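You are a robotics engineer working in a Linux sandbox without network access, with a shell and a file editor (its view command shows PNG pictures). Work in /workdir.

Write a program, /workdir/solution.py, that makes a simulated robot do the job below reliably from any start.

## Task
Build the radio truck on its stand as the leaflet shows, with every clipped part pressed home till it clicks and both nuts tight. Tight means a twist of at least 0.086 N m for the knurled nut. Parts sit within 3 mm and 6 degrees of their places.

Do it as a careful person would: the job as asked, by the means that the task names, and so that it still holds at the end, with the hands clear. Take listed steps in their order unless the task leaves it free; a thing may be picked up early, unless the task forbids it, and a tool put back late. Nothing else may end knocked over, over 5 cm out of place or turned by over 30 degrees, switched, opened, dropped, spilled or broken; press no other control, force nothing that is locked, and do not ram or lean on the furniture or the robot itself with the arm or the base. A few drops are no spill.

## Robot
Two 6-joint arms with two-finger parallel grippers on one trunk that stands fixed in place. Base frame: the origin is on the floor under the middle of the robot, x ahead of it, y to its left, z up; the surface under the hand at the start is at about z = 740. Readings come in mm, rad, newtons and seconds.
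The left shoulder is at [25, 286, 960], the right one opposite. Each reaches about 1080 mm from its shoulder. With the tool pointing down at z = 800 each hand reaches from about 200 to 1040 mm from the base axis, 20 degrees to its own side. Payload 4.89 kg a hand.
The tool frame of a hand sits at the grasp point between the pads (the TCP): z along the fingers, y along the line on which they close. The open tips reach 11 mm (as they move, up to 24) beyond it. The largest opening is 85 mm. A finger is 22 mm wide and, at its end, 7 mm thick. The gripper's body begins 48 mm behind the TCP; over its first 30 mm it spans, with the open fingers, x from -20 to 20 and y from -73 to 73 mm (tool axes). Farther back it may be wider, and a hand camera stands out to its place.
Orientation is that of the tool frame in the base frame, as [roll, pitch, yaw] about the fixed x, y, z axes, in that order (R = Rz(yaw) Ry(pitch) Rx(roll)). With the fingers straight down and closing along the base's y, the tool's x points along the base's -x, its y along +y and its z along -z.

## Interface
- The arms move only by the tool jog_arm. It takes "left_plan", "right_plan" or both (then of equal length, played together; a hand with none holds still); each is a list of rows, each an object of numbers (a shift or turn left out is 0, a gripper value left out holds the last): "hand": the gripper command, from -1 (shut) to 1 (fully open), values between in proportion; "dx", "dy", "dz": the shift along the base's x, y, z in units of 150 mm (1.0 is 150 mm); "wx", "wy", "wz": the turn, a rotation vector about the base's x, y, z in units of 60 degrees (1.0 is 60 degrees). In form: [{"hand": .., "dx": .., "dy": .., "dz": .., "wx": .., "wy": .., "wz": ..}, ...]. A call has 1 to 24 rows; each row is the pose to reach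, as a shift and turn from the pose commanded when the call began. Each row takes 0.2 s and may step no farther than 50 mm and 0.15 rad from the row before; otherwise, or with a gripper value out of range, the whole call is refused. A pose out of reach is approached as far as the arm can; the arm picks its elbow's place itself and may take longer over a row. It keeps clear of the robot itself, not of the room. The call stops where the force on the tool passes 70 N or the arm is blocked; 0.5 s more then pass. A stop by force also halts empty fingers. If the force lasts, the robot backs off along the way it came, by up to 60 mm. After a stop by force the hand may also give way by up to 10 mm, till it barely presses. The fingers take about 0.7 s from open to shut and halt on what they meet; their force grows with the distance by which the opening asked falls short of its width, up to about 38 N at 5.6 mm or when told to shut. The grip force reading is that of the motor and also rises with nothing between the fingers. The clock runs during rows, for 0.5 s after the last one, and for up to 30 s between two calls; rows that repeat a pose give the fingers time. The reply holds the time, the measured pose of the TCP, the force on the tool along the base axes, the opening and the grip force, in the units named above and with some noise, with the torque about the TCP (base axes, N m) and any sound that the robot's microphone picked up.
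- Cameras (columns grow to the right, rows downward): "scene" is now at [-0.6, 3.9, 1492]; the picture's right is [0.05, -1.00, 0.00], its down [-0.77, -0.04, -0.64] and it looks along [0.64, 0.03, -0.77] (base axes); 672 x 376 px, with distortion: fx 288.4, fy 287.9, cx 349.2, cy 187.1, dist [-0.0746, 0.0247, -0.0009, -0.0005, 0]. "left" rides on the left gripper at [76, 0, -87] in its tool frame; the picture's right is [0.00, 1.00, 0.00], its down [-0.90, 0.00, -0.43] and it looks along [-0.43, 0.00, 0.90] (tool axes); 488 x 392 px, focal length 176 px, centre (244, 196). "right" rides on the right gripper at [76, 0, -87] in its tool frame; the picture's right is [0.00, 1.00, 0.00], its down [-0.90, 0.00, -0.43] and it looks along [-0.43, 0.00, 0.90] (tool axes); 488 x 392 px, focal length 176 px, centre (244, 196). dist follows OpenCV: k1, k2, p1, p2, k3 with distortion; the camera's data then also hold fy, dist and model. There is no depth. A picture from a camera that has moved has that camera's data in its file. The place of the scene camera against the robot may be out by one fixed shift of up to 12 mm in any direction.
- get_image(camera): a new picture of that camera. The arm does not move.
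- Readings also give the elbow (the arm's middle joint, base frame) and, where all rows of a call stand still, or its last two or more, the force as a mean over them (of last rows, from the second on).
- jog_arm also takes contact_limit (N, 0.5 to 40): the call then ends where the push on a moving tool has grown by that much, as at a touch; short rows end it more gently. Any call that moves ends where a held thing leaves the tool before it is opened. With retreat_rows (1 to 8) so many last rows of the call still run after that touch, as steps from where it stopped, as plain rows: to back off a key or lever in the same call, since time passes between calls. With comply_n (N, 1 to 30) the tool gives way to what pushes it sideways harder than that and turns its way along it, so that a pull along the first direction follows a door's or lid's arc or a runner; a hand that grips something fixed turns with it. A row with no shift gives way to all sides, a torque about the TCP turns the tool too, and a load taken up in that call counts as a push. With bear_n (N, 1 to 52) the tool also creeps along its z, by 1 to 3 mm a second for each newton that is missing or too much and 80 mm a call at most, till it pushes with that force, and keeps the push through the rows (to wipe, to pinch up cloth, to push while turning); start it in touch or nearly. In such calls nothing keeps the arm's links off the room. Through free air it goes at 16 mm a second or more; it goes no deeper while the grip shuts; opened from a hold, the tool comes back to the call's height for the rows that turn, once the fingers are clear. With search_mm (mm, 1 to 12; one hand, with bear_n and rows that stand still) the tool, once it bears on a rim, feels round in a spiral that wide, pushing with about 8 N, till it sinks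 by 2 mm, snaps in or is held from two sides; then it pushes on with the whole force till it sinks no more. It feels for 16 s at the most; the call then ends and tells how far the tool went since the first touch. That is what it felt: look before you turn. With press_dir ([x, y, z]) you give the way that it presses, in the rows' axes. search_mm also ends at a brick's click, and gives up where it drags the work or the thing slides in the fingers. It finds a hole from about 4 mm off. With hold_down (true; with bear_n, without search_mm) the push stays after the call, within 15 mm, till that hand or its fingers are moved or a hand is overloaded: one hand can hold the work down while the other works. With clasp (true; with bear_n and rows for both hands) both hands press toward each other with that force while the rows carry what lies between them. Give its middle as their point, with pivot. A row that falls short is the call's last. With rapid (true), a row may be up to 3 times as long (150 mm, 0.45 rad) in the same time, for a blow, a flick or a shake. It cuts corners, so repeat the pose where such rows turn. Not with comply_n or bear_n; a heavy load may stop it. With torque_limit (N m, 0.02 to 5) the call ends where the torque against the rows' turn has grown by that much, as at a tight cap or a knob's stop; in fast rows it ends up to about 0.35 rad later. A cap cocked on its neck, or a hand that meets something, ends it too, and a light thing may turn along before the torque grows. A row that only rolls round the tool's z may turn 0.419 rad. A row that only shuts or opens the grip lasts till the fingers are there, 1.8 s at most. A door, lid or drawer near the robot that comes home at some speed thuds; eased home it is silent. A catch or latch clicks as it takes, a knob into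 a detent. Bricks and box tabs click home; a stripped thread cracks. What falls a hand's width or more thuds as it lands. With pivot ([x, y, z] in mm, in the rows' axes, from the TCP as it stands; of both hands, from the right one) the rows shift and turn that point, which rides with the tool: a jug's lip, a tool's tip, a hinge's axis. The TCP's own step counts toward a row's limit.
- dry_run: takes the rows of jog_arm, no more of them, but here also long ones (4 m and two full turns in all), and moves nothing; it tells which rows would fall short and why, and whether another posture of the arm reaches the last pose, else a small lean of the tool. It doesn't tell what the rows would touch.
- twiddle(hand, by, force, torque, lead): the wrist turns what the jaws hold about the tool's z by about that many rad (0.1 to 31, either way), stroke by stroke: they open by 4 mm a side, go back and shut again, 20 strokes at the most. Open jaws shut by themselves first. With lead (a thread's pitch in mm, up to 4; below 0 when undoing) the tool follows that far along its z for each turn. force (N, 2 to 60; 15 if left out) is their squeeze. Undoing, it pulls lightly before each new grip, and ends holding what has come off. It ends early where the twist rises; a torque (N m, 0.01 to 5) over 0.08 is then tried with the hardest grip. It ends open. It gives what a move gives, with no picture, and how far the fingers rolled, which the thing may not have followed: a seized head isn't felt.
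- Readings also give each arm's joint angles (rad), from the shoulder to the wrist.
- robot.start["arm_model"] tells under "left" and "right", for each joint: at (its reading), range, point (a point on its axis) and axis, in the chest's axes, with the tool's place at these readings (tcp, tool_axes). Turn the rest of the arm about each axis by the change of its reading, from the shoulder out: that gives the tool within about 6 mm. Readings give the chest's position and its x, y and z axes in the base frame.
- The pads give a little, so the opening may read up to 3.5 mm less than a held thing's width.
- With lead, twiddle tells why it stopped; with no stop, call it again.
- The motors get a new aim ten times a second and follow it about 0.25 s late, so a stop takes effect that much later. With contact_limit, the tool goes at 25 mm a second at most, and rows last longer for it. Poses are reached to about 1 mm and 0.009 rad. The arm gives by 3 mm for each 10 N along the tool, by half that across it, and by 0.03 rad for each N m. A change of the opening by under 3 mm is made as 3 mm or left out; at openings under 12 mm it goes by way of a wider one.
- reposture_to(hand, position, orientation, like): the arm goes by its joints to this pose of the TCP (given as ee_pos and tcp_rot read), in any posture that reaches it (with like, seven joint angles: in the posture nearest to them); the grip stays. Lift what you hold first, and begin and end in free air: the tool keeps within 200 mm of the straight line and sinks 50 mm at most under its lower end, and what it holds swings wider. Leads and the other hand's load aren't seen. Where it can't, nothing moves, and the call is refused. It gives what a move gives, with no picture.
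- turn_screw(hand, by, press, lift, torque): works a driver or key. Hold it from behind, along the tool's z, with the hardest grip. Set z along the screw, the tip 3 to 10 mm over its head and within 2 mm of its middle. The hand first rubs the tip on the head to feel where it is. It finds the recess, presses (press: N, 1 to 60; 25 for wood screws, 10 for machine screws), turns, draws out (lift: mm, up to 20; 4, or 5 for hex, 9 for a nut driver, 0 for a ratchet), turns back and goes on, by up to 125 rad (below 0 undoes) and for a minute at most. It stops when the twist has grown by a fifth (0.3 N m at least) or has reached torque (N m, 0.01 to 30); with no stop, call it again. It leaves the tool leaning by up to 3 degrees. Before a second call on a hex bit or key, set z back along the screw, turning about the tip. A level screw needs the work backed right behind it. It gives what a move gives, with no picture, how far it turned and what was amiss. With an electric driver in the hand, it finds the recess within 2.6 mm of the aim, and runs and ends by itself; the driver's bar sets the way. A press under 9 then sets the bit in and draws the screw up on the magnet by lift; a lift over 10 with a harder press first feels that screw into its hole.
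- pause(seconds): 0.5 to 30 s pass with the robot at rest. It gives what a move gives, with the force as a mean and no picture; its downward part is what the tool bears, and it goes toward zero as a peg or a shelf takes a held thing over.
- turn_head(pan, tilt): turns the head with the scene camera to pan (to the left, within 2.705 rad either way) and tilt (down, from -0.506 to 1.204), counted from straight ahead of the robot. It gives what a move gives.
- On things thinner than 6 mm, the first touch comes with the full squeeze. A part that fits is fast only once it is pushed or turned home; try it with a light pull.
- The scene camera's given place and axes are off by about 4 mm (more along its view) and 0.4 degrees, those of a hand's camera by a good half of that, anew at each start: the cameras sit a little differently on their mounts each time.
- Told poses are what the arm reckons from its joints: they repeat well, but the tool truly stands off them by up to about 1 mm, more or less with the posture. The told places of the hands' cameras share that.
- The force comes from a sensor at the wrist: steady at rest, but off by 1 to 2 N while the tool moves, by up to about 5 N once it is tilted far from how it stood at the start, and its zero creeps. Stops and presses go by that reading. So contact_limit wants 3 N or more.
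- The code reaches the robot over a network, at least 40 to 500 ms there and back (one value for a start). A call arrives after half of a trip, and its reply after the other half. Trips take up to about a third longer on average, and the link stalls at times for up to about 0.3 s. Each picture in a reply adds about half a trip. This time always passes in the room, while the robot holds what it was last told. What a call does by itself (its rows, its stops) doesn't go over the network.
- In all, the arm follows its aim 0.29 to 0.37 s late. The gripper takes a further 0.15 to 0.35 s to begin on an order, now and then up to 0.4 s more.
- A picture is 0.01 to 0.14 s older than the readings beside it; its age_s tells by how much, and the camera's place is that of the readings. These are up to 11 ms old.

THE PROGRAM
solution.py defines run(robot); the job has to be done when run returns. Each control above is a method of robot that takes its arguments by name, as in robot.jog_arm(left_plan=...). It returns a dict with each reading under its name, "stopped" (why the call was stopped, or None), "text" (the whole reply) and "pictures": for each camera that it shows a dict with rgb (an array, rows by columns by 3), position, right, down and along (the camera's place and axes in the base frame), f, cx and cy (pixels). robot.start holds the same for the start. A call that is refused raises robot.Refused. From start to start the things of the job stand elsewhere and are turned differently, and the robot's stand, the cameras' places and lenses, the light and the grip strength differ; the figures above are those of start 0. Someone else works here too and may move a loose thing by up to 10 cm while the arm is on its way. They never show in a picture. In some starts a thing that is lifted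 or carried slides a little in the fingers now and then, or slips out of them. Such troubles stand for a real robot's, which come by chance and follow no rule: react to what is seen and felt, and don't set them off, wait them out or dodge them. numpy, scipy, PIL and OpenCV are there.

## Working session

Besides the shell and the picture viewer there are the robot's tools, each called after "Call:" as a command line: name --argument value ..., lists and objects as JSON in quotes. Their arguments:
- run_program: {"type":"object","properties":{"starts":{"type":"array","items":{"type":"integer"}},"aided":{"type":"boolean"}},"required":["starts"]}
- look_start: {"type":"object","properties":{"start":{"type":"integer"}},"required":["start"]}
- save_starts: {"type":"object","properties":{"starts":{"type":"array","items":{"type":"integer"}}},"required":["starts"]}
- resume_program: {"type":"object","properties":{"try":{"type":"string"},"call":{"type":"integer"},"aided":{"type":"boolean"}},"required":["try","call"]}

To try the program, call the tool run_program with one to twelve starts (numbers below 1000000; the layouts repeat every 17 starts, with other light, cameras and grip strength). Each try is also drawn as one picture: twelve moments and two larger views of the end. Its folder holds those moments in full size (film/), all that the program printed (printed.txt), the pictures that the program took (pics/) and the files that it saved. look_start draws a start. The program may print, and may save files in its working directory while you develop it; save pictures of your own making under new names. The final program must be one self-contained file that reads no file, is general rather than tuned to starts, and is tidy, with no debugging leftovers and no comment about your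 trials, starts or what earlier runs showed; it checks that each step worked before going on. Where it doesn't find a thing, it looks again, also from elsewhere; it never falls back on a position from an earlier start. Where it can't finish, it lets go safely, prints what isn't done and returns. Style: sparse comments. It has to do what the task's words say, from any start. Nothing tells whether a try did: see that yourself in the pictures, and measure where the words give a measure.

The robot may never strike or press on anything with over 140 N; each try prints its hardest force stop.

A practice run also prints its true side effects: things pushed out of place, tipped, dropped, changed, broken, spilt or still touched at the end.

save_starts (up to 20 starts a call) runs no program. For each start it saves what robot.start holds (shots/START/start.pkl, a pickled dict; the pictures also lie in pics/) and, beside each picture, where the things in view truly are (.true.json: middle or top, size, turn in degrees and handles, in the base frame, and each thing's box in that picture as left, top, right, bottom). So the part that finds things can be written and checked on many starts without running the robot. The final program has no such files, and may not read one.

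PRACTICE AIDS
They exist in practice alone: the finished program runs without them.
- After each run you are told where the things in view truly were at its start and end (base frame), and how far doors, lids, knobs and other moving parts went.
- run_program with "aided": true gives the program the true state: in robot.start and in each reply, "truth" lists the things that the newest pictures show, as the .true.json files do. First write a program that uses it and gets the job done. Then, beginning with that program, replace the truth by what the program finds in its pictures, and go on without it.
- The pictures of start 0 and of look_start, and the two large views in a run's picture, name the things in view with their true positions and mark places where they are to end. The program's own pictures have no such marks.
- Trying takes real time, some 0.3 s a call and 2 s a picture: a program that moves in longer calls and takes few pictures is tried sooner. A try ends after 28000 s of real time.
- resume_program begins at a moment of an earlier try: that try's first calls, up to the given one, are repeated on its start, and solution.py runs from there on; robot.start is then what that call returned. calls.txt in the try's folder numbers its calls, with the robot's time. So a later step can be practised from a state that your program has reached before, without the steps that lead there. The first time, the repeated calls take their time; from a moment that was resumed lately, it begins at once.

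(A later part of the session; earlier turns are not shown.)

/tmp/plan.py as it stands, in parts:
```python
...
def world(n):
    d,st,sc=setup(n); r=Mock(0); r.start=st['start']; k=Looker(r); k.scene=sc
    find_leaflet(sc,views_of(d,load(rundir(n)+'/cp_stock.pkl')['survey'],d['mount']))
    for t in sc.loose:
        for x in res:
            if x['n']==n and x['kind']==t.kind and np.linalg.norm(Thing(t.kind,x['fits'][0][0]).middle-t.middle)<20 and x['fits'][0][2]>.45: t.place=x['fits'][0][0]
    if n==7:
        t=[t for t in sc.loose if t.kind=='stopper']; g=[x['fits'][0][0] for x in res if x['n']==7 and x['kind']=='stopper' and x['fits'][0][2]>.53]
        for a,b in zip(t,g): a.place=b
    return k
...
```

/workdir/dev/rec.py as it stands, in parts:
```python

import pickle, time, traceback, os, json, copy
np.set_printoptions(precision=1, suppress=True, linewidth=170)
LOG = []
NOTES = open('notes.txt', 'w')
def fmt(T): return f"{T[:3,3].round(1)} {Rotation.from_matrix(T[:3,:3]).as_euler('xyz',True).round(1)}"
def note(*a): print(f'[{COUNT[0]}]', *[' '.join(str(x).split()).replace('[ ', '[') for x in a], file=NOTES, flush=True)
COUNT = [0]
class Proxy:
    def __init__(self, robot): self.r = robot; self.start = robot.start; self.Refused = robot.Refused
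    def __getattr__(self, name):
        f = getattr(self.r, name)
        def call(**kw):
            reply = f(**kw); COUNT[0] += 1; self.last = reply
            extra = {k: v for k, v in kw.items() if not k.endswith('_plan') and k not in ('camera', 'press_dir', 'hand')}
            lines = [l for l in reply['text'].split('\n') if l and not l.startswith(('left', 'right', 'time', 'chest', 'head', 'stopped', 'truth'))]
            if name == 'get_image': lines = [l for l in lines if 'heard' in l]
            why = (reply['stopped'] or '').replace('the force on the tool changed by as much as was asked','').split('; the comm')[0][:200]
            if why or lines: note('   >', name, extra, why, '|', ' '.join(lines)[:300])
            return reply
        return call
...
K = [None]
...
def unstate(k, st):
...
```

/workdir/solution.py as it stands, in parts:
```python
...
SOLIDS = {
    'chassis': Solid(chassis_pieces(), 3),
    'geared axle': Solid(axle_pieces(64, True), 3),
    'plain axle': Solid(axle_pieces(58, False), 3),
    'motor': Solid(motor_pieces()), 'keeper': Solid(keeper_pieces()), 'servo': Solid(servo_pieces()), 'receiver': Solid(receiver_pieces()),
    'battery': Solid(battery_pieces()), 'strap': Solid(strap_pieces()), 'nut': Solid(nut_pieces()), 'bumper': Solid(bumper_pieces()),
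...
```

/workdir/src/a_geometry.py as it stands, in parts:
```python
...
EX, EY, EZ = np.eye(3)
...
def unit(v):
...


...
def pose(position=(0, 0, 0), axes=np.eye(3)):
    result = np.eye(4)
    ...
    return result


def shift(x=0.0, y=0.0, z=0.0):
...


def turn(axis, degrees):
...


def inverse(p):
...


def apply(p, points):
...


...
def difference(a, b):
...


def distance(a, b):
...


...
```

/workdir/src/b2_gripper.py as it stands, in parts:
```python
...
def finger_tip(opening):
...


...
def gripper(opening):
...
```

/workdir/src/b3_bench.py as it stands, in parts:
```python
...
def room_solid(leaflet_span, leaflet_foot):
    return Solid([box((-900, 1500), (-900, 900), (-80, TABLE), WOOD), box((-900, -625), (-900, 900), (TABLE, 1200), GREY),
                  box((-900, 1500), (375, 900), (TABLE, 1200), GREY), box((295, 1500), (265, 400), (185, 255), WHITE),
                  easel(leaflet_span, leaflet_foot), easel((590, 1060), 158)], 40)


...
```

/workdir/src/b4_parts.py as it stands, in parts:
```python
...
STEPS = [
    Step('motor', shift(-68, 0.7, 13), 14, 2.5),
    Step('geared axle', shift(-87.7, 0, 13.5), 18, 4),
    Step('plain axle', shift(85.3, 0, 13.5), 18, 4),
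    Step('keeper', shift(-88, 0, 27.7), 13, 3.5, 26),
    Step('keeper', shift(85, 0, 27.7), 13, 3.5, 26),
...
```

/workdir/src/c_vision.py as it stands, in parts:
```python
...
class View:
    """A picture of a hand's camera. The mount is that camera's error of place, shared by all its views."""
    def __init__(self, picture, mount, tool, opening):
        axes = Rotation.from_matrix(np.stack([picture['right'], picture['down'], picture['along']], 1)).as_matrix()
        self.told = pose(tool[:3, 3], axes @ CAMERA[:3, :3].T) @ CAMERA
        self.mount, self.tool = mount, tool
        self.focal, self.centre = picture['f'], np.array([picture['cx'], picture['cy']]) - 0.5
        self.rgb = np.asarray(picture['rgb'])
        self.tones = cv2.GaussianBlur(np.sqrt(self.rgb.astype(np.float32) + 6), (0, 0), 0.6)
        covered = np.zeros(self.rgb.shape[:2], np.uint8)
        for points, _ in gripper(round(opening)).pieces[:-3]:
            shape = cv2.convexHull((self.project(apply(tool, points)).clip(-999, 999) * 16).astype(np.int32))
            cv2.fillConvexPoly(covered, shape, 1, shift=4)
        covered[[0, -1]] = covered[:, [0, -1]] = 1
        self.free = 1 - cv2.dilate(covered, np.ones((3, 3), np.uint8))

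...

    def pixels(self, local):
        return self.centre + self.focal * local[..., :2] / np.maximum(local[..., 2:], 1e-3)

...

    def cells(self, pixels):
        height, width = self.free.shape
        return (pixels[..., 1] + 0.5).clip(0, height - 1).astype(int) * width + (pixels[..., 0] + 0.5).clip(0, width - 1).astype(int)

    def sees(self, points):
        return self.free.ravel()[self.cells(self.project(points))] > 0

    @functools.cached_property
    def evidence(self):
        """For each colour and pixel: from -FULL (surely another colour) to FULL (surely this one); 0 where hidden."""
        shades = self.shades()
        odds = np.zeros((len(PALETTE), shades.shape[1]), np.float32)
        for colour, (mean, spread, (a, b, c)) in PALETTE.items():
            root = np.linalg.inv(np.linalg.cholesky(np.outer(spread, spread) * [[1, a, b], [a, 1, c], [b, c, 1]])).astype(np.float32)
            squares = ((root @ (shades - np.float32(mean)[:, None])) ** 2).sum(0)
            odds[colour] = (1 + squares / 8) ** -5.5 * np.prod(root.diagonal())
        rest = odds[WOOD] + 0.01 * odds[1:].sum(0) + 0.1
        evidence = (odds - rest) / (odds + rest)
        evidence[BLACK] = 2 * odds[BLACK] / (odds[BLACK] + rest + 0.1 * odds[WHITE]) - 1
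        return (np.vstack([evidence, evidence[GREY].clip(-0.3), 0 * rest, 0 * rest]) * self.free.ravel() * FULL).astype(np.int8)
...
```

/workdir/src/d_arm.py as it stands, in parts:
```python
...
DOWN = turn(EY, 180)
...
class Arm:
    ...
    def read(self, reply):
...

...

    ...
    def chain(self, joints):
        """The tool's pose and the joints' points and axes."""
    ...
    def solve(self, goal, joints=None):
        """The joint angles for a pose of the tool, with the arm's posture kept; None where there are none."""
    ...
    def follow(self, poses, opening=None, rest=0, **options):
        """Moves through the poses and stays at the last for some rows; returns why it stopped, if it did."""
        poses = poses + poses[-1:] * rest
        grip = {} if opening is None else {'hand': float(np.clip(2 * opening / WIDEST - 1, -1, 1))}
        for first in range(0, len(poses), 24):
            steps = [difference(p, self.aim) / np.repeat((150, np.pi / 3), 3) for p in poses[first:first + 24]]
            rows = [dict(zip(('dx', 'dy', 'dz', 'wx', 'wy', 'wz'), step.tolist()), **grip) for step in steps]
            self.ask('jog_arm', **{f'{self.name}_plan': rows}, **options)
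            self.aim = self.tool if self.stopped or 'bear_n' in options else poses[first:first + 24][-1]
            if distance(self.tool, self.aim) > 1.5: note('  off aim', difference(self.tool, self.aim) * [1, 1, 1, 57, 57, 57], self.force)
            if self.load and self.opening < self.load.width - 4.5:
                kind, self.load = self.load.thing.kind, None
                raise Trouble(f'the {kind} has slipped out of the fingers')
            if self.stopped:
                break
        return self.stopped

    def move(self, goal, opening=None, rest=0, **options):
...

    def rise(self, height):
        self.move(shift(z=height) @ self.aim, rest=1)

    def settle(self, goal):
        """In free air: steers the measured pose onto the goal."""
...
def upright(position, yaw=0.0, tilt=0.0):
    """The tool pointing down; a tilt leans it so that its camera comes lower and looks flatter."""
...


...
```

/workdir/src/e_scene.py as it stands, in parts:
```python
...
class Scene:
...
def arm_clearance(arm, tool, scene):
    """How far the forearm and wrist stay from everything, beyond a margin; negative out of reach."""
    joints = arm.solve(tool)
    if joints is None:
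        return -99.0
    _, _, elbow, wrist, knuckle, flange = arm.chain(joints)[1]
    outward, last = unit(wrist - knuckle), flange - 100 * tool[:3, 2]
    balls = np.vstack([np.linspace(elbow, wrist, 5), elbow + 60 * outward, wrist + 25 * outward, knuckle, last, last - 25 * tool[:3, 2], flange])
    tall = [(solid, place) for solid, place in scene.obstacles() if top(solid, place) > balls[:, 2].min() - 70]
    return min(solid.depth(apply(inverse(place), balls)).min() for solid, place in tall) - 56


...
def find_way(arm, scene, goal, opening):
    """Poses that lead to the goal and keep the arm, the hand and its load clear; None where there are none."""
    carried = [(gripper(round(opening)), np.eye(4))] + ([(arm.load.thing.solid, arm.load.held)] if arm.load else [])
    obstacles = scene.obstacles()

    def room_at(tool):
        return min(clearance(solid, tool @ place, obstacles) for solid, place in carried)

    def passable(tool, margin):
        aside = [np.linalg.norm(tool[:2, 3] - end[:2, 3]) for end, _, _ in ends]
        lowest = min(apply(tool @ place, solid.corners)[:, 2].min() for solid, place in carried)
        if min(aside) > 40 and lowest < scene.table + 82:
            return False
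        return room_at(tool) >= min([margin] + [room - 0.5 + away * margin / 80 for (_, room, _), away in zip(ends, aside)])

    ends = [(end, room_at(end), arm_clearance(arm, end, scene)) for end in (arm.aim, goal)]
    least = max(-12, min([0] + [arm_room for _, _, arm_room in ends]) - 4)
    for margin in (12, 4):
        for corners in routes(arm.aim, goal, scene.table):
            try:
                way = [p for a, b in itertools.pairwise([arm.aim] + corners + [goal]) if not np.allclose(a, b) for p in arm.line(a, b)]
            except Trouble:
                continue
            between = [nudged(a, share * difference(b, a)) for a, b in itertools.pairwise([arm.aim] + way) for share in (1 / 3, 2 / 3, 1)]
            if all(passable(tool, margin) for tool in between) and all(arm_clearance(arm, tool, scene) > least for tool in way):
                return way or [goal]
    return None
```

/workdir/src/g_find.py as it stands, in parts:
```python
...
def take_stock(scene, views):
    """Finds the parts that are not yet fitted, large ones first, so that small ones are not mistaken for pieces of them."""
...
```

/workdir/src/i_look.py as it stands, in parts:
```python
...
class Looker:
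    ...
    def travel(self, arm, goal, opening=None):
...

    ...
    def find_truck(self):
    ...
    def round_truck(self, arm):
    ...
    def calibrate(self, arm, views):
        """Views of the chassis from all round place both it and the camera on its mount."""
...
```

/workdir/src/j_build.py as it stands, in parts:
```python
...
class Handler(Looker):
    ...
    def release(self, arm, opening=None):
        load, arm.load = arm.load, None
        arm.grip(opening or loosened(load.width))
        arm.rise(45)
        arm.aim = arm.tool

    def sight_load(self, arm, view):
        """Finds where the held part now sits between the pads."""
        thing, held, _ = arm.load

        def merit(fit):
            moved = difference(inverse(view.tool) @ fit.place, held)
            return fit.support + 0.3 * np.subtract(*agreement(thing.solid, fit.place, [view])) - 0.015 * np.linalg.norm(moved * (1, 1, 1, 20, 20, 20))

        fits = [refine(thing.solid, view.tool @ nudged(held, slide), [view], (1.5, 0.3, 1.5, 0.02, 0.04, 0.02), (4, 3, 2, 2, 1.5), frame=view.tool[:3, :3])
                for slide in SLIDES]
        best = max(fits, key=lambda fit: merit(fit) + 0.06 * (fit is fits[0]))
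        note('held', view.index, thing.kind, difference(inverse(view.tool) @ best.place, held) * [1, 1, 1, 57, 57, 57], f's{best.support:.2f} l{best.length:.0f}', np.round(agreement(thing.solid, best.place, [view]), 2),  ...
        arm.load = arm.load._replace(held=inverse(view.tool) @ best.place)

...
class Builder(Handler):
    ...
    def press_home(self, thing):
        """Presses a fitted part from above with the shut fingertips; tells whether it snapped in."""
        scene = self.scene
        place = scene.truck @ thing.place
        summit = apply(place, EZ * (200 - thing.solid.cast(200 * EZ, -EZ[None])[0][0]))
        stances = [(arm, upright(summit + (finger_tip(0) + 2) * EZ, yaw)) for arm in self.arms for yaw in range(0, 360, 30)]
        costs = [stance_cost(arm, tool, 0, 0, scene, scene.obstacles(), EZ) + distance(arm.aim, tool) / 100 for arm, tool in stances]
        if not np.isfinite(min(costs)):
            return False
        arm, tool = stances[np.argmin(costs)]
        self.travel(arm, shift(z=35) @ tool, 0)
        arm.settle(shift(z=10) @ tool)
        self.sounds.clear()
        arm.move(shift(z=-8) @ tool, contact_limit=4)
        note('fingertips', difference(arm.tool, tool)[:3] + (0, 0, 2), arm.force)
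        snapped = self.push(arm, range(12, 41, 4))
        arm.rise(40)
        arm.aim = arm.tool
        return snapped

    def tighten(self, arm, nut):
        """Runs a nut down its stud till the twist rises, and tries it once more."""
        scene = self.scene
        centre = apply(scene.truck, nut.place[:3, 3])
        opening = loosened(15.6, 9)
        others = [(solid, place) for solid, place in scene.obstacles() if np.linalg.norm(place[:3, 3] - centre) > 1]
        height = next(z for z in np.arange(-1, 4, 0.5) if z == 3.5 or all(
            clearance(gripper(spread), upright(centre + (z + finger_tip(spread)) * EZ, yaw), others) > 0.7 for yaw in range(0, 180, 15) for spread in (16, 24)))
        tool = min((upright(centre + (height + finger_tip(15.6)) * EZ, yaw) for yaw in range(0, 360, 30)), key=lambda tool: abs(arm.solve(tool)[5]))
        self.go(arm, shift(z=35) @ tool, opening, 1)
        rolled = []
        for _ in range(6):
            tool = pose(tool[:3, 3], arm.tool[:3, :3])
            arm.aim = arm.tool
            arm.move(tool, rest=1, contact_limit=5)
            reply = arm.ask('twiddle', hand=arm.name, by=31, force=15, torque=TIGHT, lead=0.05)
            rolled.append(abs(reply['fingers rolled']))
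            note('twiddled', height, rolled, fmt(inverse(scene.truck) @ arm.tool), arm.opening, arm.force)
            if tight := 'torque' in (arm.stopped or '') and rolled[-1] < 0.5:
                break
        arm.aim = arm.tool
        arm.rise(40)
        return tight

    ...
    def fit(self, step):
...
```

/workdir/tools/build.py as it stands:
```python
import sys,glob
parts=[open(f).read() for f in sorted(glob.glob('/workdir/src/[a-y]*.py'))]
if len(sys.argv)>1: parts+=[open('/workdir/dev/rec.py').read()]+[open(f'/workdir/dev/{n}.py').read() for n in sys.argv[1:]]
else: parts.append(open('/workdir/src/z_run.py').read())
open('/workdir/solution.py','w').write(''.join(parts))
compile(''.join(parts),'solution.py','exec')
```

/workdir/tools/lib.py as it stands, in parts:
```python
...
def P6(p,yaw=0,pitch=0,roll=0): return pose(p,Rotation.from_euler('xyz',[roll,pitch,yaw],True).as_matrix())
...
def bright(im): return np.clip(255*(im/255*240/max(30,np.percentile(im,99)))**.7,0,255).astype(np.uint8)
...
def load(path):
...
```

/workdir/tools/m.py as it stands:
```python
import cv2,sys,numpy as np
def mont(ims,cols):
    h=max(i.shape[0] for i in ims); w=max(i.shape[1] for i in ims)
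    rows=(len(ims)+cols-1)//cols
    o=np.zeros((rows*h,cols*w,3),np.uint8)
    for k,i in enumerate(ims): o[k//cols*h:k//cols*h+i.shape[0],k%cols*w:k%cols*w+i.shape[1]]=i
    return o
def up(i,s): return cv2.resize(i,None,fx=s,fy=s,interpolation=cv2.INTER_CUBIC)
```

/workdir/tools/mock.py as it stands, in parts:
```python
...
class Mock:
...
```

View /workdir/runs/028_start3/film.png

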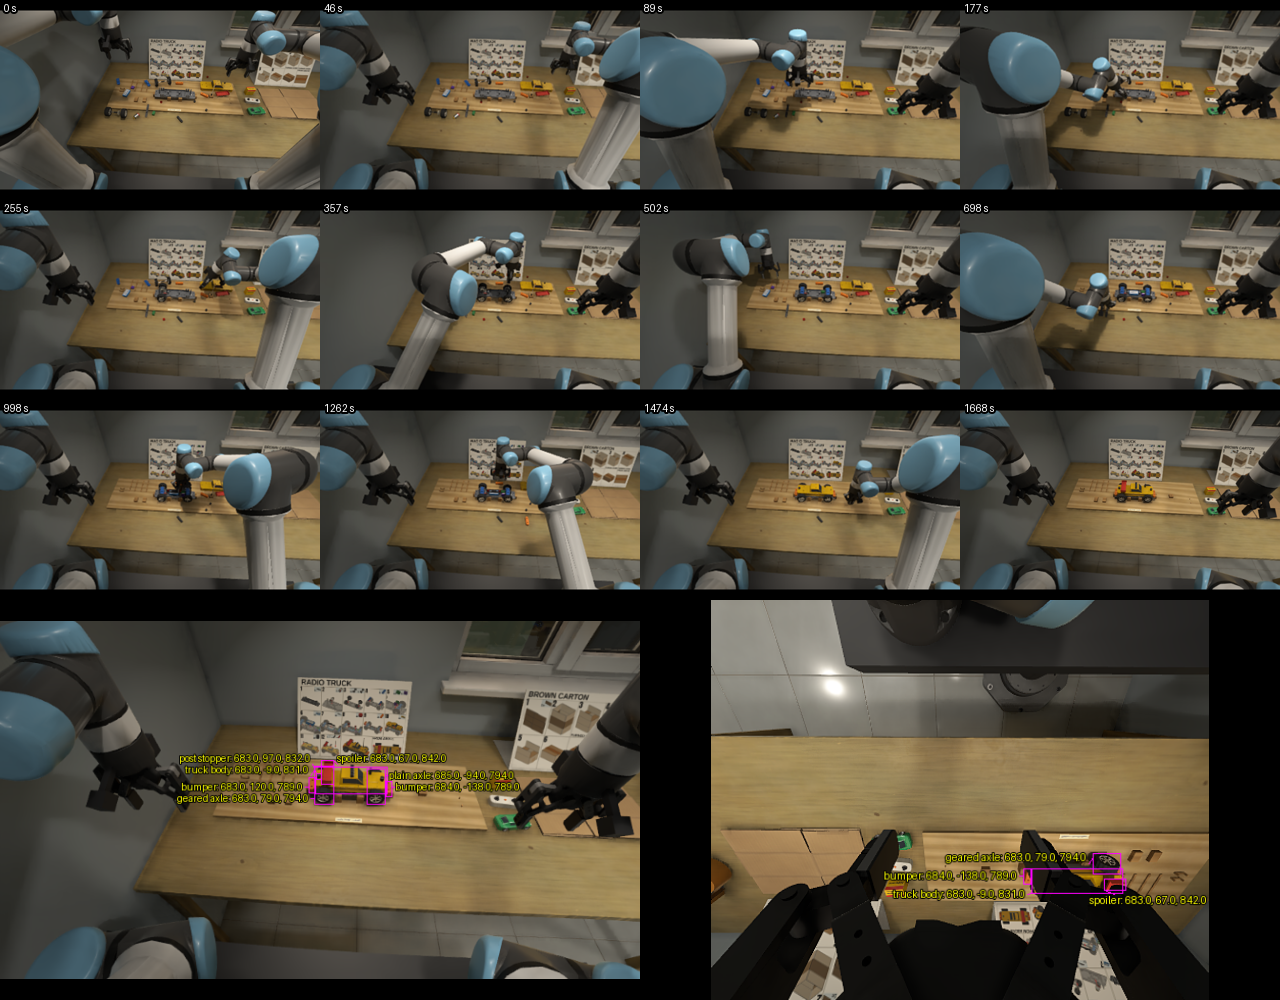

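```bash
cd /workdir; sed -n '196,202p' runs/028_start0/calls.txt | cut -c1-260; ls runs/028_start0 | tr '\n' ' '; cat >> tools/lib.py <<'E'
exec(open('/workdir/dev/rec.py').read().replace("NOTES = open('notes.txt', 'w')","").split("class Proxy")[0].replace("def note","def _note"))
exec('def _t'+open('/workdir/dev/rec.py').read().split('def _t')[1])
from mock import Mock
@functools.cache
def run_log(run): return load(glob.glob(f'/workdir/runs/{run}')[0])
def at_view(run,i):
    """Builder in the state at picture i, and that view"""
    d=run_log(run); e=d['log'][i]; r=Mock(0); r.start=d['start']; k=Builder(r); unstate(k,e['state']); return k,view_at(run,i)
def view_at(run,i):
    d=run_log(run); e=d['log'][i]; pic=dict(e['pic']); pic['rgb']=cv2.imdecode(pic['rgb'],1)
    v=View(pic,d['mount'][e['hand']].copy(),e['tool'],e['opening']); v.index=i; v.hand=e['hand']; v.truth=e['truth']; return v
E
cat > /tmp/a.py <<'E'
exec(open('/workdir/tools/lib.py').read())
k,v=at_view('028_start0',68); sc=k.scene; arm=k.arms[0]
print(fmt(sc.room))
k,v=at_view('028_start0',67); sc=k.scene; arm=k.arms[0]
t=[t for t in sc.loose if t.kind=='keeper'][0]
t.place=sc.room@P6([-430.3,-117.8,-21.9],80.7,-1.4,-13.6)
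tool=t.place@P6([-2.9,0,29.4],180,7.5,180)@shift(z=-40)
way=find_way(arm,sc,tool,46)
for w in way[-6:]:
    j=arm.solve(w); P=arm.chain(j)[1]
    print(fmt(w),round(arm_clearance(arm,w,sc)),j, apply(inverse(sc.room),P[2:]).round().tolist())
print(len(way))
E
python /tmp/a.py
```

```text
196 471.6 s jog_arm
197 472.1 s get_image
198 479.9 s jog_arm
199 481.4 s jog_arm
200 485.1 s jog_arm
201 485.6 s get_image
202 487.3 s jog_arm
calls.txt cp_0.pkl cp_1.pkl cp_2.pkl cp_3.pkl cp_4.pkl cp_5.pkl cp_6.pkl cp_7.pkl cp_8.pkl cp_9.pkl film film.png log.pkl notes.txt pics printed.txt solution.py [583.   40.3 780.8] [ -0.   -0.  -90.2]
[463.5 486.  832.7] [-167.    -5.9 -151.2] 1 [-0.6  0.1  2.3  2.3  1.4 -0.1] [[-400.0, -482.0, 602.0], [-548.0, -281.0, 300.0], [-446.0, -206.0, 300.0], [-480.0, -124.0, 190.0]]
[462.7 486.5 831.3] [-165.8   -3.2 -158.6] 1 [-0.6  0.1  2.4  2.3  1.3 -0.3] [[-400.0, -484.0, 602.0], [-548.0, -287.0, 297.0], [-446.0, -211.0, 297.0], [-481.0, -127.0, 188.0]]
[461.8 487.  830. ] [-165.1   -0.3 -165.8] 2 [-0.7  0.1  2.4  2.4  1.3 -0.4] [[-400.0, -485.0, 602.0], [-547.0, -293.0, 294.0], [-446.0, -215.0, 294.0], [-482.0, -131.0, 186.0]]
[461.  487.5 828.6] [-164.9    2.7 -173.1] 3 [-0.7  0.1  2.4  2.4  1.3 -0.6] [[-399.0, -486.0, 602.0], [-546.0, -299.0, 291.0], [-447.0, -220.0, 291.0], [-483.0, -134.0, 185.0]]
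[460.2 488.  827.2] [-165.3    5.7  179.7] 4 [-0.7  0.1  2.4  2.4  1.3 -0.7] [[-399.0, -487.0, 602.0], [-546.0, -304.0, 288.0], [-446.0, -225.0, 288.0], [-483.0, -138.0, 183.0]]
[459.4 488.5 825.8] [-166.2    8.7  172.3] 5 [-0.7  0.1  2.4  2.4  1.3 -0.8] [[-399.0, -488.0, 602.0], [-545.0, -310.0, 285.0], [-446.0, -230.0, 285.0], [-484.0, -141.0, 181.0]]
27
```

```bash
cd /workdir; cat > /tmp/a.py <<'E'
exec(open('/workdir/tools/lib.py').read())
ims=[]
for s in (0,3):
    r=Mock(s); arm=Arm(r,'left',[]); p=r.start['pictures']['scene']
    R=np.stack([p['right'],p['down'],p['along']],1); K_=np.array([[p['f'],0,p['cx']-.5],[0,p['fy'],p['cy']-.5],[0,0,1]])
    sc=2.4
    im=up(bright(p['rgb'][...,::-1]),sc) if 0 else cv2.resize(bright(p['rgb'][...,::-1]),None,fx=sc,fy=sc,interpolation=cv2.INTER_CUBIC)
    def pr(P): return (cv2.projectPoints((P-p['position'])@R,np.zeros(3),np.zeros(3),K_,np.array(p['dist']))[0][:,0]+.5)*sc-.5
    for name in ('left','right'):
        arm=Arm(r,name,[])
        _,_,elbow,wrist,knuckle,flange=arm.chain(arm.joints)[1]; out=unit(wrist-knuckle)
        for c,rad,col in ((wrist,40,(0,255,0)),(wrist+25*out,56,(0,0,255)),(knuckle,56,(0,0,255))):
            d=unit(c-p['position']); e1=unit(np.cross(d,EZ)); e2=np.cross(d,e1); a=np.linspace(0,6.28,60)[:,None]
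            for q in pr(c+rad*(np.cos(a)*e1+np.sin(a)*e2)): cv2.circle(im,tuple(q.astype(int)),1,col,-1)
        for i,q in enumerate(pr(wrist+np.outer(np.arange(0,101,20),out))): cv2.circle(im,tuple(q.astype(int)),3,(255,255,0),-1)
    ims.append(im[:420])
cv2.imwrite('v/a.png',np.vstack(ims))
E
python /tmp/a.py
```

```text
(no output)
```

View /workdir/v/a.png

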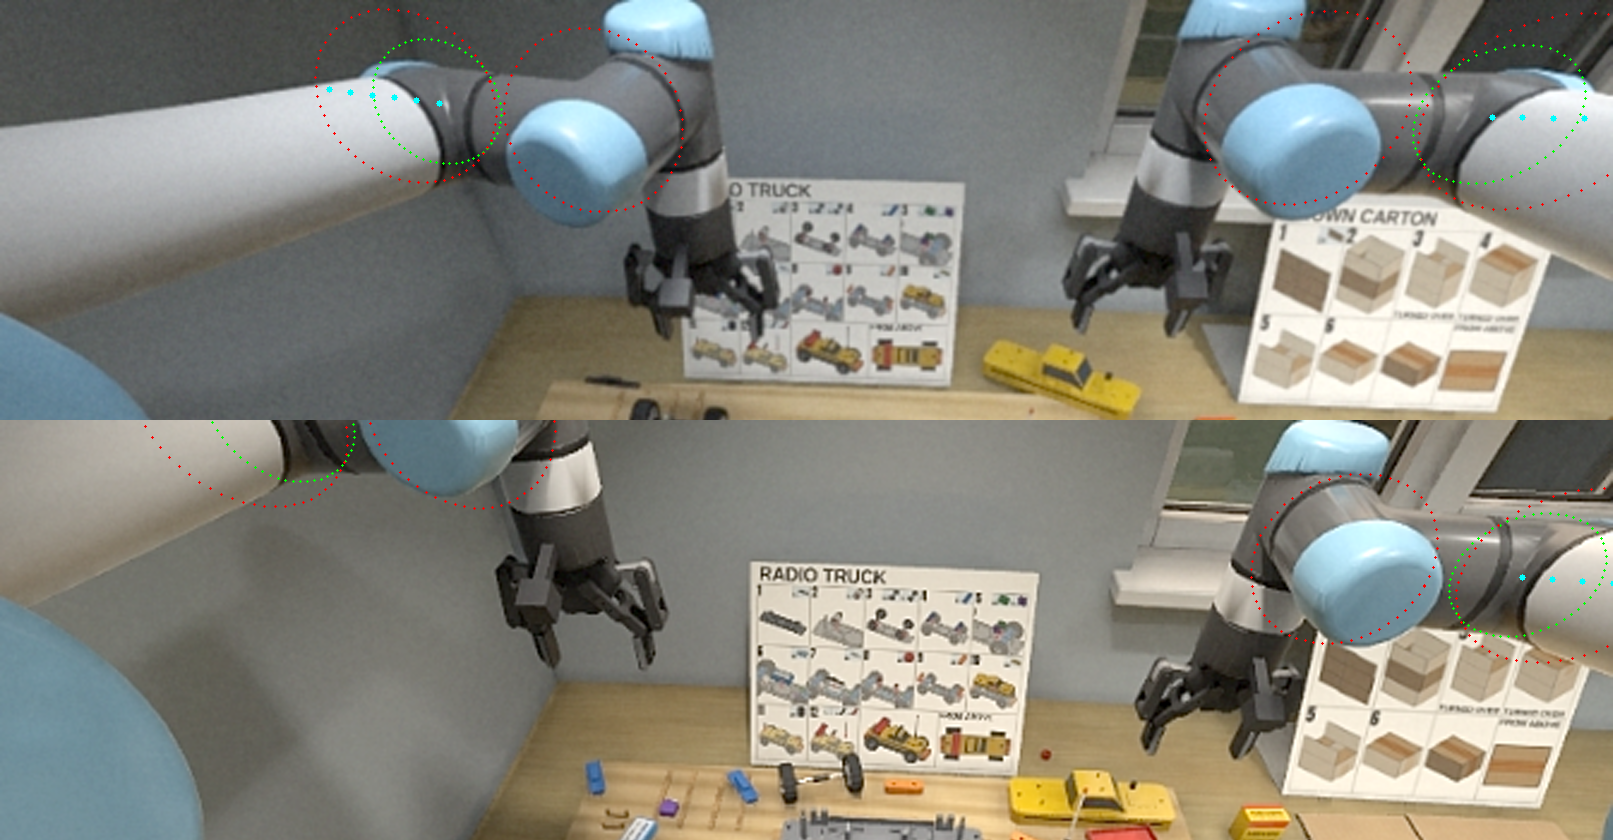

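```bash
cd /workdir; cat > dev/wall.py <<'E'
def run(robot):
    robot = Proxy(robot); k = K[0] = Builder(robot)
    k.scene = sc = Scene(k.find_truck()); arm = k.arms[0]
    k.calibrate(arm, k.round_truck(arm))
    t = pose(apply(sc.room, np.array([-520., -60, 170]))) @ turn(EX, 50) @ turn(EZ, 180) @ DOWN
    k.travel(arm, t, 0)
    arm.move(shift(y=120) @ t, contact_limit=4)
    print('wall', apply(inverse(sc.room) @ arm.tool, gripper(0).corners)[:, 0].min())
    arm.move(t)
    for Y in (-200, 60):
        t = pose(apply(sc.room, np.array([-380., Y, 130]))) @ turn(EZ, 180) @ DOWN
        k.travel(arm, t, 0)
        for i in range(40):
            arm.move(shift(y=3) @ arm.aim, rest=1)
            if 'leant' in robot.last['text'] or arm.stopped or difference(arm.aim, arm.tool)[1] > 1.5: break
        P = apply(inverse(sc.room), arm.chain(arm.joints)[1])
        print(i, P[2:5].round().tolist(), round(arm_clearance(arm, arm.tool, sc)), robot.last['text'][-120:].replace('\n', ' '))
        arm.move(t)
E
python tools/build.py wall
```

```text
(no output)
```

Call:
run_program --starts '[5]' --aided true

```text
start 5: the program ran to its end; ended at 150 s after 95 calls; force stops 0; side effects: none; picture: runs/029_start5/film.png
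truly, at the start (base frame, mm): geared axle middle [566.0, 264.0, 778.0], turned -86.0 degrees; plain axle middle [844.0, 534.0, 778.0], turned -1.0 degrees; battery pack middle [636.0, 511.0, 763.0], turned -175.0 degrees; battery strap middle [843.0, 246.0, 760.0], turned 97.0 degrees; truck body middle [872.0, -266.0, 784.0], turned -118.0 degrees; truck motor middle [788.0, 355.0, 766.0], turned 99.0 degrees; axle keeper middle [592.0, 359.0, 759.0], turned -68.0 degrees; axle keeper middle [749.0, 562.0, 752.0], turned -97.0 degrees; steering servo middle [614.0, 457.0, 760.0], turned 167.0 degrees; receiver middle [795.0, 254.0, 762.0], turned 14.0 degrees; knurled nut middle [538.0, 37.0, 746.0], turned 131.0 degrees; knurled nut middle [674.0, 155.0, 760.0], turned -128.0 degrees; bumper middle [636.0, 88.0, 762.0], turned -148.0 degrees; bumper middle [612.0, -297.0, 762.0], turned -13.0 degrees; post stopper middle [841.0, -44.0, 761.0], turned -176.0 degrees; post stopper middle [811.0, -15.0, 761.0], turned -13.0 degrees
truly, at the end (base frame, mm): geared axle middle [566.0, 264.0, 778.0], turned -86.0 degrees; plain axle middle [844.0, 534.0, 778.0], turned -1.0 degrees; battery pack middle [636.0, 511.0, 763.0], turned -175.0 degrees; battery strap middle [843.0, 246.0, 760.0], turned 97.0 degrees; truck body middle [872.0, -266.0, 784.0], turned -118.0 degrees; truck motor middle [788.0, 355.0, 766.0], turned 99.0 degrees; axle keeper middle [592.0, 359.0, 759.0], turned -68.0 degrees; axle keeper middle [749.0, 562.0, 752.0], turned -97.0 degrees; steering servo middle [614.0, 457.0, 760.0], turned 167.0 degrees; receiver middle [795.0, 254.0, 762.0], turned 14.0 degrees; knurled nut middle [538.0, 37.0, 746.0], turned 131.0 degrees; knurled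 nut middle [674.0, 155.0, 760.0], turned -128.0 degrees; bumper middle [636.0, 88.0, 762.0], turned -148.0 degrees; bumper middle [612.0, -297.0, 762.0], turned -13.0 degrees; post stopper middle [811.0, -15.0, 761.0], turned -13.0 degrees; spoiler middle [575.0, -95.0, 758.0], turned 73.0 degrees
wall -611.9544607087373
39 [[-361.0, -617.0, 599.0], [-546.0, -356.0, 372.0], [-442.0, -283.0, 372.0]] 3 ition: [-0.0, 0.0, 960.0] chest axes: [[1.0, 0.0, 0.0], [0.0, 1.0, 0.0], [0.0, 0.0, 1.0]] head pan, tilt: [0.099, 0.822]
28 [[-418.0, -422.0, 511.0], [-550.0, -80.0, 372.0], [-431.0, -34.0, 372.0]] -3 -0.0, -0.2, 960.0] chest axes: [[1.0, 0.0, 0.0], [0.0, 1.0, 0.0002], [0.0, -0.0002, 1.0]] head pan, tilt: [0.099, 0.822]
```

```bash
cd /workdir; python - <<'E'
import re,collections,os
L=[l.split() for l in open('runs/028_start3/calls.txt')]
t=[float(l[1]) for l in L]; c=collections.defaultdict(list)
for i in range(1,len(L)): c[L[i][3]].append(t[i]-t[i-1])
import numpy as np
for k,v in c.items(): print(k,len(v),round(sum(v)),np.percentile(v,[10,50,75,90,99]).round(1))
for i in list(range(175,201)): print(L[i][0],L[i][3][:3],round(t[i]-t[i-1],1),end=' | ')
print()
for n in range(19): print(n,round((os.path.getmtime(f'runs/028_start3/cp_{n}.pkl')-os.path.getmtime('runs/028_start3/solution.py'))/60,1),end='; ')
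E
cat > /tmp/held.py <<'E'
exec(open('/workdir/tools/lib.py').read())
NAMES={'battery pack':'battery','battery strap':'strap','truck body':'body','truck motor':'motor','axle keeper':'keeper','steering servo':'servo','knurled nut':'nut','post stopper':'stopper','aerial tube':'aerial'}
for run in sorted(os.path.basename(p) for a in sys.argv[1:] for p in glob.glob(f'/workdir/runs/{a}*')):
    d=run_log(run); out=[]
    for i,e in enumerate(d['log']):
        l=e['state'] and e['state']['loads'][e['hand']=='right']
        if l and e['truth']:
            kind=l[0][0]; mid=apply(e['tool']@l[1],SOLIDS[kind].middle)
            tr=[t for t in e['truth'] if NAMES.get(t['name'],t['name'])==kind]
            if tr:
                t=min(tr,key=lambda t:np.linalg.norm(mid-t['centre'])); dd=(np.array(t['centre'])-mid)@e['tool'][:3,:3]
                out.append(f"{i}:{kind}{np.round(dd,1).tolist()}t{t.get('tilt',0)}")
    print(run,' '.join(out))
E
python /tmp/held.py 028
```

```text
jog_arm 464 1287 [ 1.2  1.8  3.5  4.9 10.5]
get_image 173 18 [0.1 0.1 0.1 0.1 0.2]
twiddle 8 361 [12.7 50.3 65.3 66.8 68.4]
176 jog 4.0 | 177 get 0.1 | 178 jog 4.1 | 179 get 0.1 | 180 jog 4.5 | 181 get 0.1 | 182 jog 7.7 | 183 jog 1.6 | 184 get 0.1 | 185 jog 1.3 | 186 jog 2.4 | 187 jog 1.6 | 188 jog 1.2 | 189 jog 3.7 | 190 get 0.1 | 191 jog 1.6 | 192 jog 1.7 | 193 jog 1.8 | 194 jog 1.8 | 195 jog 1.8 | 196 jog 1.8 | 197 jog 1.8 | 198 jog 1.9 | 199 jog 1.2 | 200 get 0.1 | 201 jog 3.3 | 
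0 1.7; 1 2.7; 2 4.0; 3 5.8; 4 6.7; 5 7.7; 6 8.6; 7 11.0; 8 11.6; 9 12.3; 10 17.6; 11 22.4; 12 24.1; 13 25.0; 14 25.9; 15 26.9; 16 28.0; 17 29.1; 18 29.9; 028_start0 36:motor[-0.1, 0.0, 0.2]t1 42:keeper[0.1, -0.6, -0.5]t1 47:geared axle[0.4, 0.1, 0.4]t0 53:nut[0.1, 0.3, -1.1]t0 58:stopper[0.8, 0.4, 0.3]t0 63:plain axle[-0.5, 0.9, 0.4]t0 69:keeper[0.0, -0.5, -0.6]t1 75:keeper[0.4, -0.5, -0.4]t1 81:receiver[0.6, -0.0, -0.6]t1 87:servo[0.2, 0.2, 0.2]t0 93:battery[-0.4, -0.3, -0.2]t1 99:strap[0.5, -0.3, 0.1]t0 105:nut[-0.4, -0.1, -0.2]t0
028_start3 34:motor[-0.1, -0.2, 0.5]t1 40:nut[1.0, -0.0, 0.3]t0 45:geared axle[0.0, 0.5, 1.6]t27 51:stopper[0.5, 0.0, -0.1]t0 60:plain axle[-0.0, -1.0, 1.6]t76 66:keeper[-0.0, -0.3, -0.1]t1 72:keeper[-0.1, -0.3, 0.4]t1 78:receiver[0.6, -0.4, 0.1]t0 84:servo[-0.1, -0.5, 0.5]t90 89:servo[0.6, -0.4, 0.3]t0 94:servo[0.8, -0.3, 0.4]t0 100:battery[0.4, -0.6, -0.2]t0 106:strap[0.0, -0.7, 0.3]t3 112:nut[0.4, 0.1, 0.1]t0 118:nut[0.6, -0.8, -0.8]t0 124:bumper[0.4, -0.5, -0.5]t0 129:bumper[0.3, -0.6, 0.9]t0 135:bumper[1.0, -0.1, 0.9]t0 141:body[0.9, 0.3, -0.4]t0 147:stopper[0.0, -0.5, 0.3]t1 153:stopper[0.2, -0.4, 0.4]t1
```

```bash
cd /workdir; python - <<'E'
def sub(p,*pairs):
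    s=open(p).read()
    for a,b in pairs:
        assert s.count(a)==1,(p,a,s.count(a)); s=s.replace(a,b)
    open(p,'w').write(s)
sub('src/b3_bench.py',("(-900, -625)","(-900, -610)"))
sub('src/e_scene.py',("wrist + 25 * outward, knuckle, last, last - 25 * tool[:3, 2], flange])","wrist + 25 * outward,\n                       knuckle + 0.2 * (knuckle - last), last, last - 25 * tool[:3, 2], flange])"),
 ("least = max(-12, min([0] + [arm_room for _, _, arm_room in ends]) - 4)","least = min(0, ends[0][2]) - 4"))
sub('src/d_arm.py',("""        self.move(shift(z=height) @ self.aim, rest=1)
""","""        self.move(shift(z=height) @ self.aim, rest=1)
        self.aim = self.tool
"""),("            if distance(self.tool, self.aim) > 1.5: note","            if distance(self.tool, self.aim) > 2 and not options: note"))
sub('src/j_build.py',("        arm.rise(45)\n        arm.aim = arm.tool\n","        arm.rise(45)\n"),("        arm.rise(40)\n        arm.aim = arm.tool\n","        arm.rise(40)\n"),
("""        tool = min((upright(centre + (height + finger_tip(15.6)) * EZ, yaw) for yaw in range(0, 360, 30)), key=lambda tool: abs(arm.solve(tool)[5]))
""","""        tools = [upright(centre + (height + finger_tip(15.6)) * EZ, yaw) for yaw in range(0, 360, 30)]
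        tool = min(tools, key=lambda tool: np.inf if (joints := arm.solve(tool)) is None else abs(joints[5]))
"""),
("merit(fit) + 0.06 * (fit is fits[0]))","merit(fit) + (0.05 + 4 / fit.length) * (fit is fits[0]))"),
("'first' if best is fits[0] else f'SLID {merit(best) - merit(fits[0]):.2f}')","'first' if best is fits[0] else 'SLID', f'{max(map(merit, fits)) - merit(fits[0]):.2f}')"))
sub('dev/rec.py',("'stopped', 'truth'))]","'stopped', 'truth', 'hardest press', 'stops so far'))]"),("            if why or lines:","            if why.startswith('stopped in row') and why.endswith('hand): '): why = ''\n            if why or lines:"),("import pickle, time,","import warnings; warnings.simplefilter('ignore', UserWarning)\nimport pickle, time,"))
s=open('/tmp/plan.py').read(); s=s.replace("k=Looker(r)","k=Builder(r)"); open('/tmp/plan.py','w').write(s)
s=open('/tmp/sv.py').read(); s=s.replace(",collections.Counter(s.kind for s in STEPS))",")"); open('/tmp/sv.py','w').write(s)
E
cat > /tmp/a.py <<'E'
exec(open('/workdir/tools/lib.py').read())
import resource
print(resource.getrusage(0).ru_maxrss/1e3)
k,v=at_view('028_start3',29); vs=[view_at('028_start3',i) for i in range(30)]
print(resource.getrusage(0).ru_maxrss/1e3)
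take_stock(k.scene,vs)
print(resource.getrusage(0).ru_maxrss/1e3)
E
OMP_NUM_THREADS=1 python /tmp/a.py; free -m; time OMP_NUM_THREADS=1 timeout 570 python /tmp/plan.py | grep -o "^[0-9]*:\|!![^ ]* [a-z]*\|[a-z]*:c[0-9][0-9][^ ]*\|[a-z-]*\[[0-9>]* c\(1[5-9]\|2.\)" | tr '\n' ' '
```

```text
86.416
248.632
422.48
               total        used        free      shared  buff/cache   available
Mem:            3984         352        3471          13         389        3632
Swap:              0           0           0
0: clr-keeper[0>0 c2] clr-stopper[0>0 c2] bar[90>90 c2] bar[90>0 c21 1: clr-stopper[0>0 c2] clr-stopper[0>0 c2] clr-strap[0>0 c2] 2: clr-strap[0>0 c2] 3: clr-nut[0>0 c2] bumper:c15,t23/23 4: clr-stopper[0>0 c2] bar[0>0 c2] 5: clr-nut[0>0 c2] clr-stopper[0>0 c2] 6: 7: 8: trn-servo[90>0 c18 9: trn-receiver[0>0 c2] 10: clr-strap[0>0 c2] 11: 12: clr-nut[0>0 c2] clr-stopper[0>0 c2] 13: motor:c10,t7/7 clr-strap[0>0 c2] clr-stopper[0>0 c2] clr-stopper[0>0 c2] 14: clr-bumper[0>0 c2] trn-stopper[90>0 c17 15: clr-strap[0>0 c2] clr-spoiler[0>0 c2] 16: clr-keeper[14>0 c2] 
real	5m24.308s
user	10m36.164s
sys	0m1.308s
```

```bash
cd /workdir; cat > tools/ed.py <<'E'
def sub(p,*pairs):
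    p='/workdir/'+p; s=open(p).read()
    for a,b in pairs:
        assert s.count(a)==1,(p,a,s.count(a)); s=s.replace(a,b)
    open(p,'w').write(s)
def cut(p,a,b,new):
    p='/workdir/'+p; s=open(p).read(); assert s.count(a)==1,(p,a,s.count(a)); i=s.index(a); j=s.index(b,i) if b else len(s)
    open(p,'w').write(s[:i]+new+s[j:])
E
PYTHONPATH=tools python - <<'E'
from ed import *
sub('src/c_vision.py',("        self.tones = cv2.GaussianBlur(np.sqrt(self.rgb.astype(np.float32) + 6), (0, 0), 0.6)\n",""),
("""    def pixels(self, local):""","""    @functools.cached_property
    def tones(self):
        return cv2.GaussianBlur(np.sqrt(self.rgb.astype(np.float32) + 6), (0, 0), 0.6)

    def pixels(self, local):"""))
E
python tools/build.py full; nohup sh -c 'for i in $(seq 400); do echo $(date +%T) $(free -m | awk "/Mem/{print \$3}") $(pgrep -fc robot_link); sleep 10; done' > /tmp/mem.log 2>&1 &
```

```text
(no output)
```

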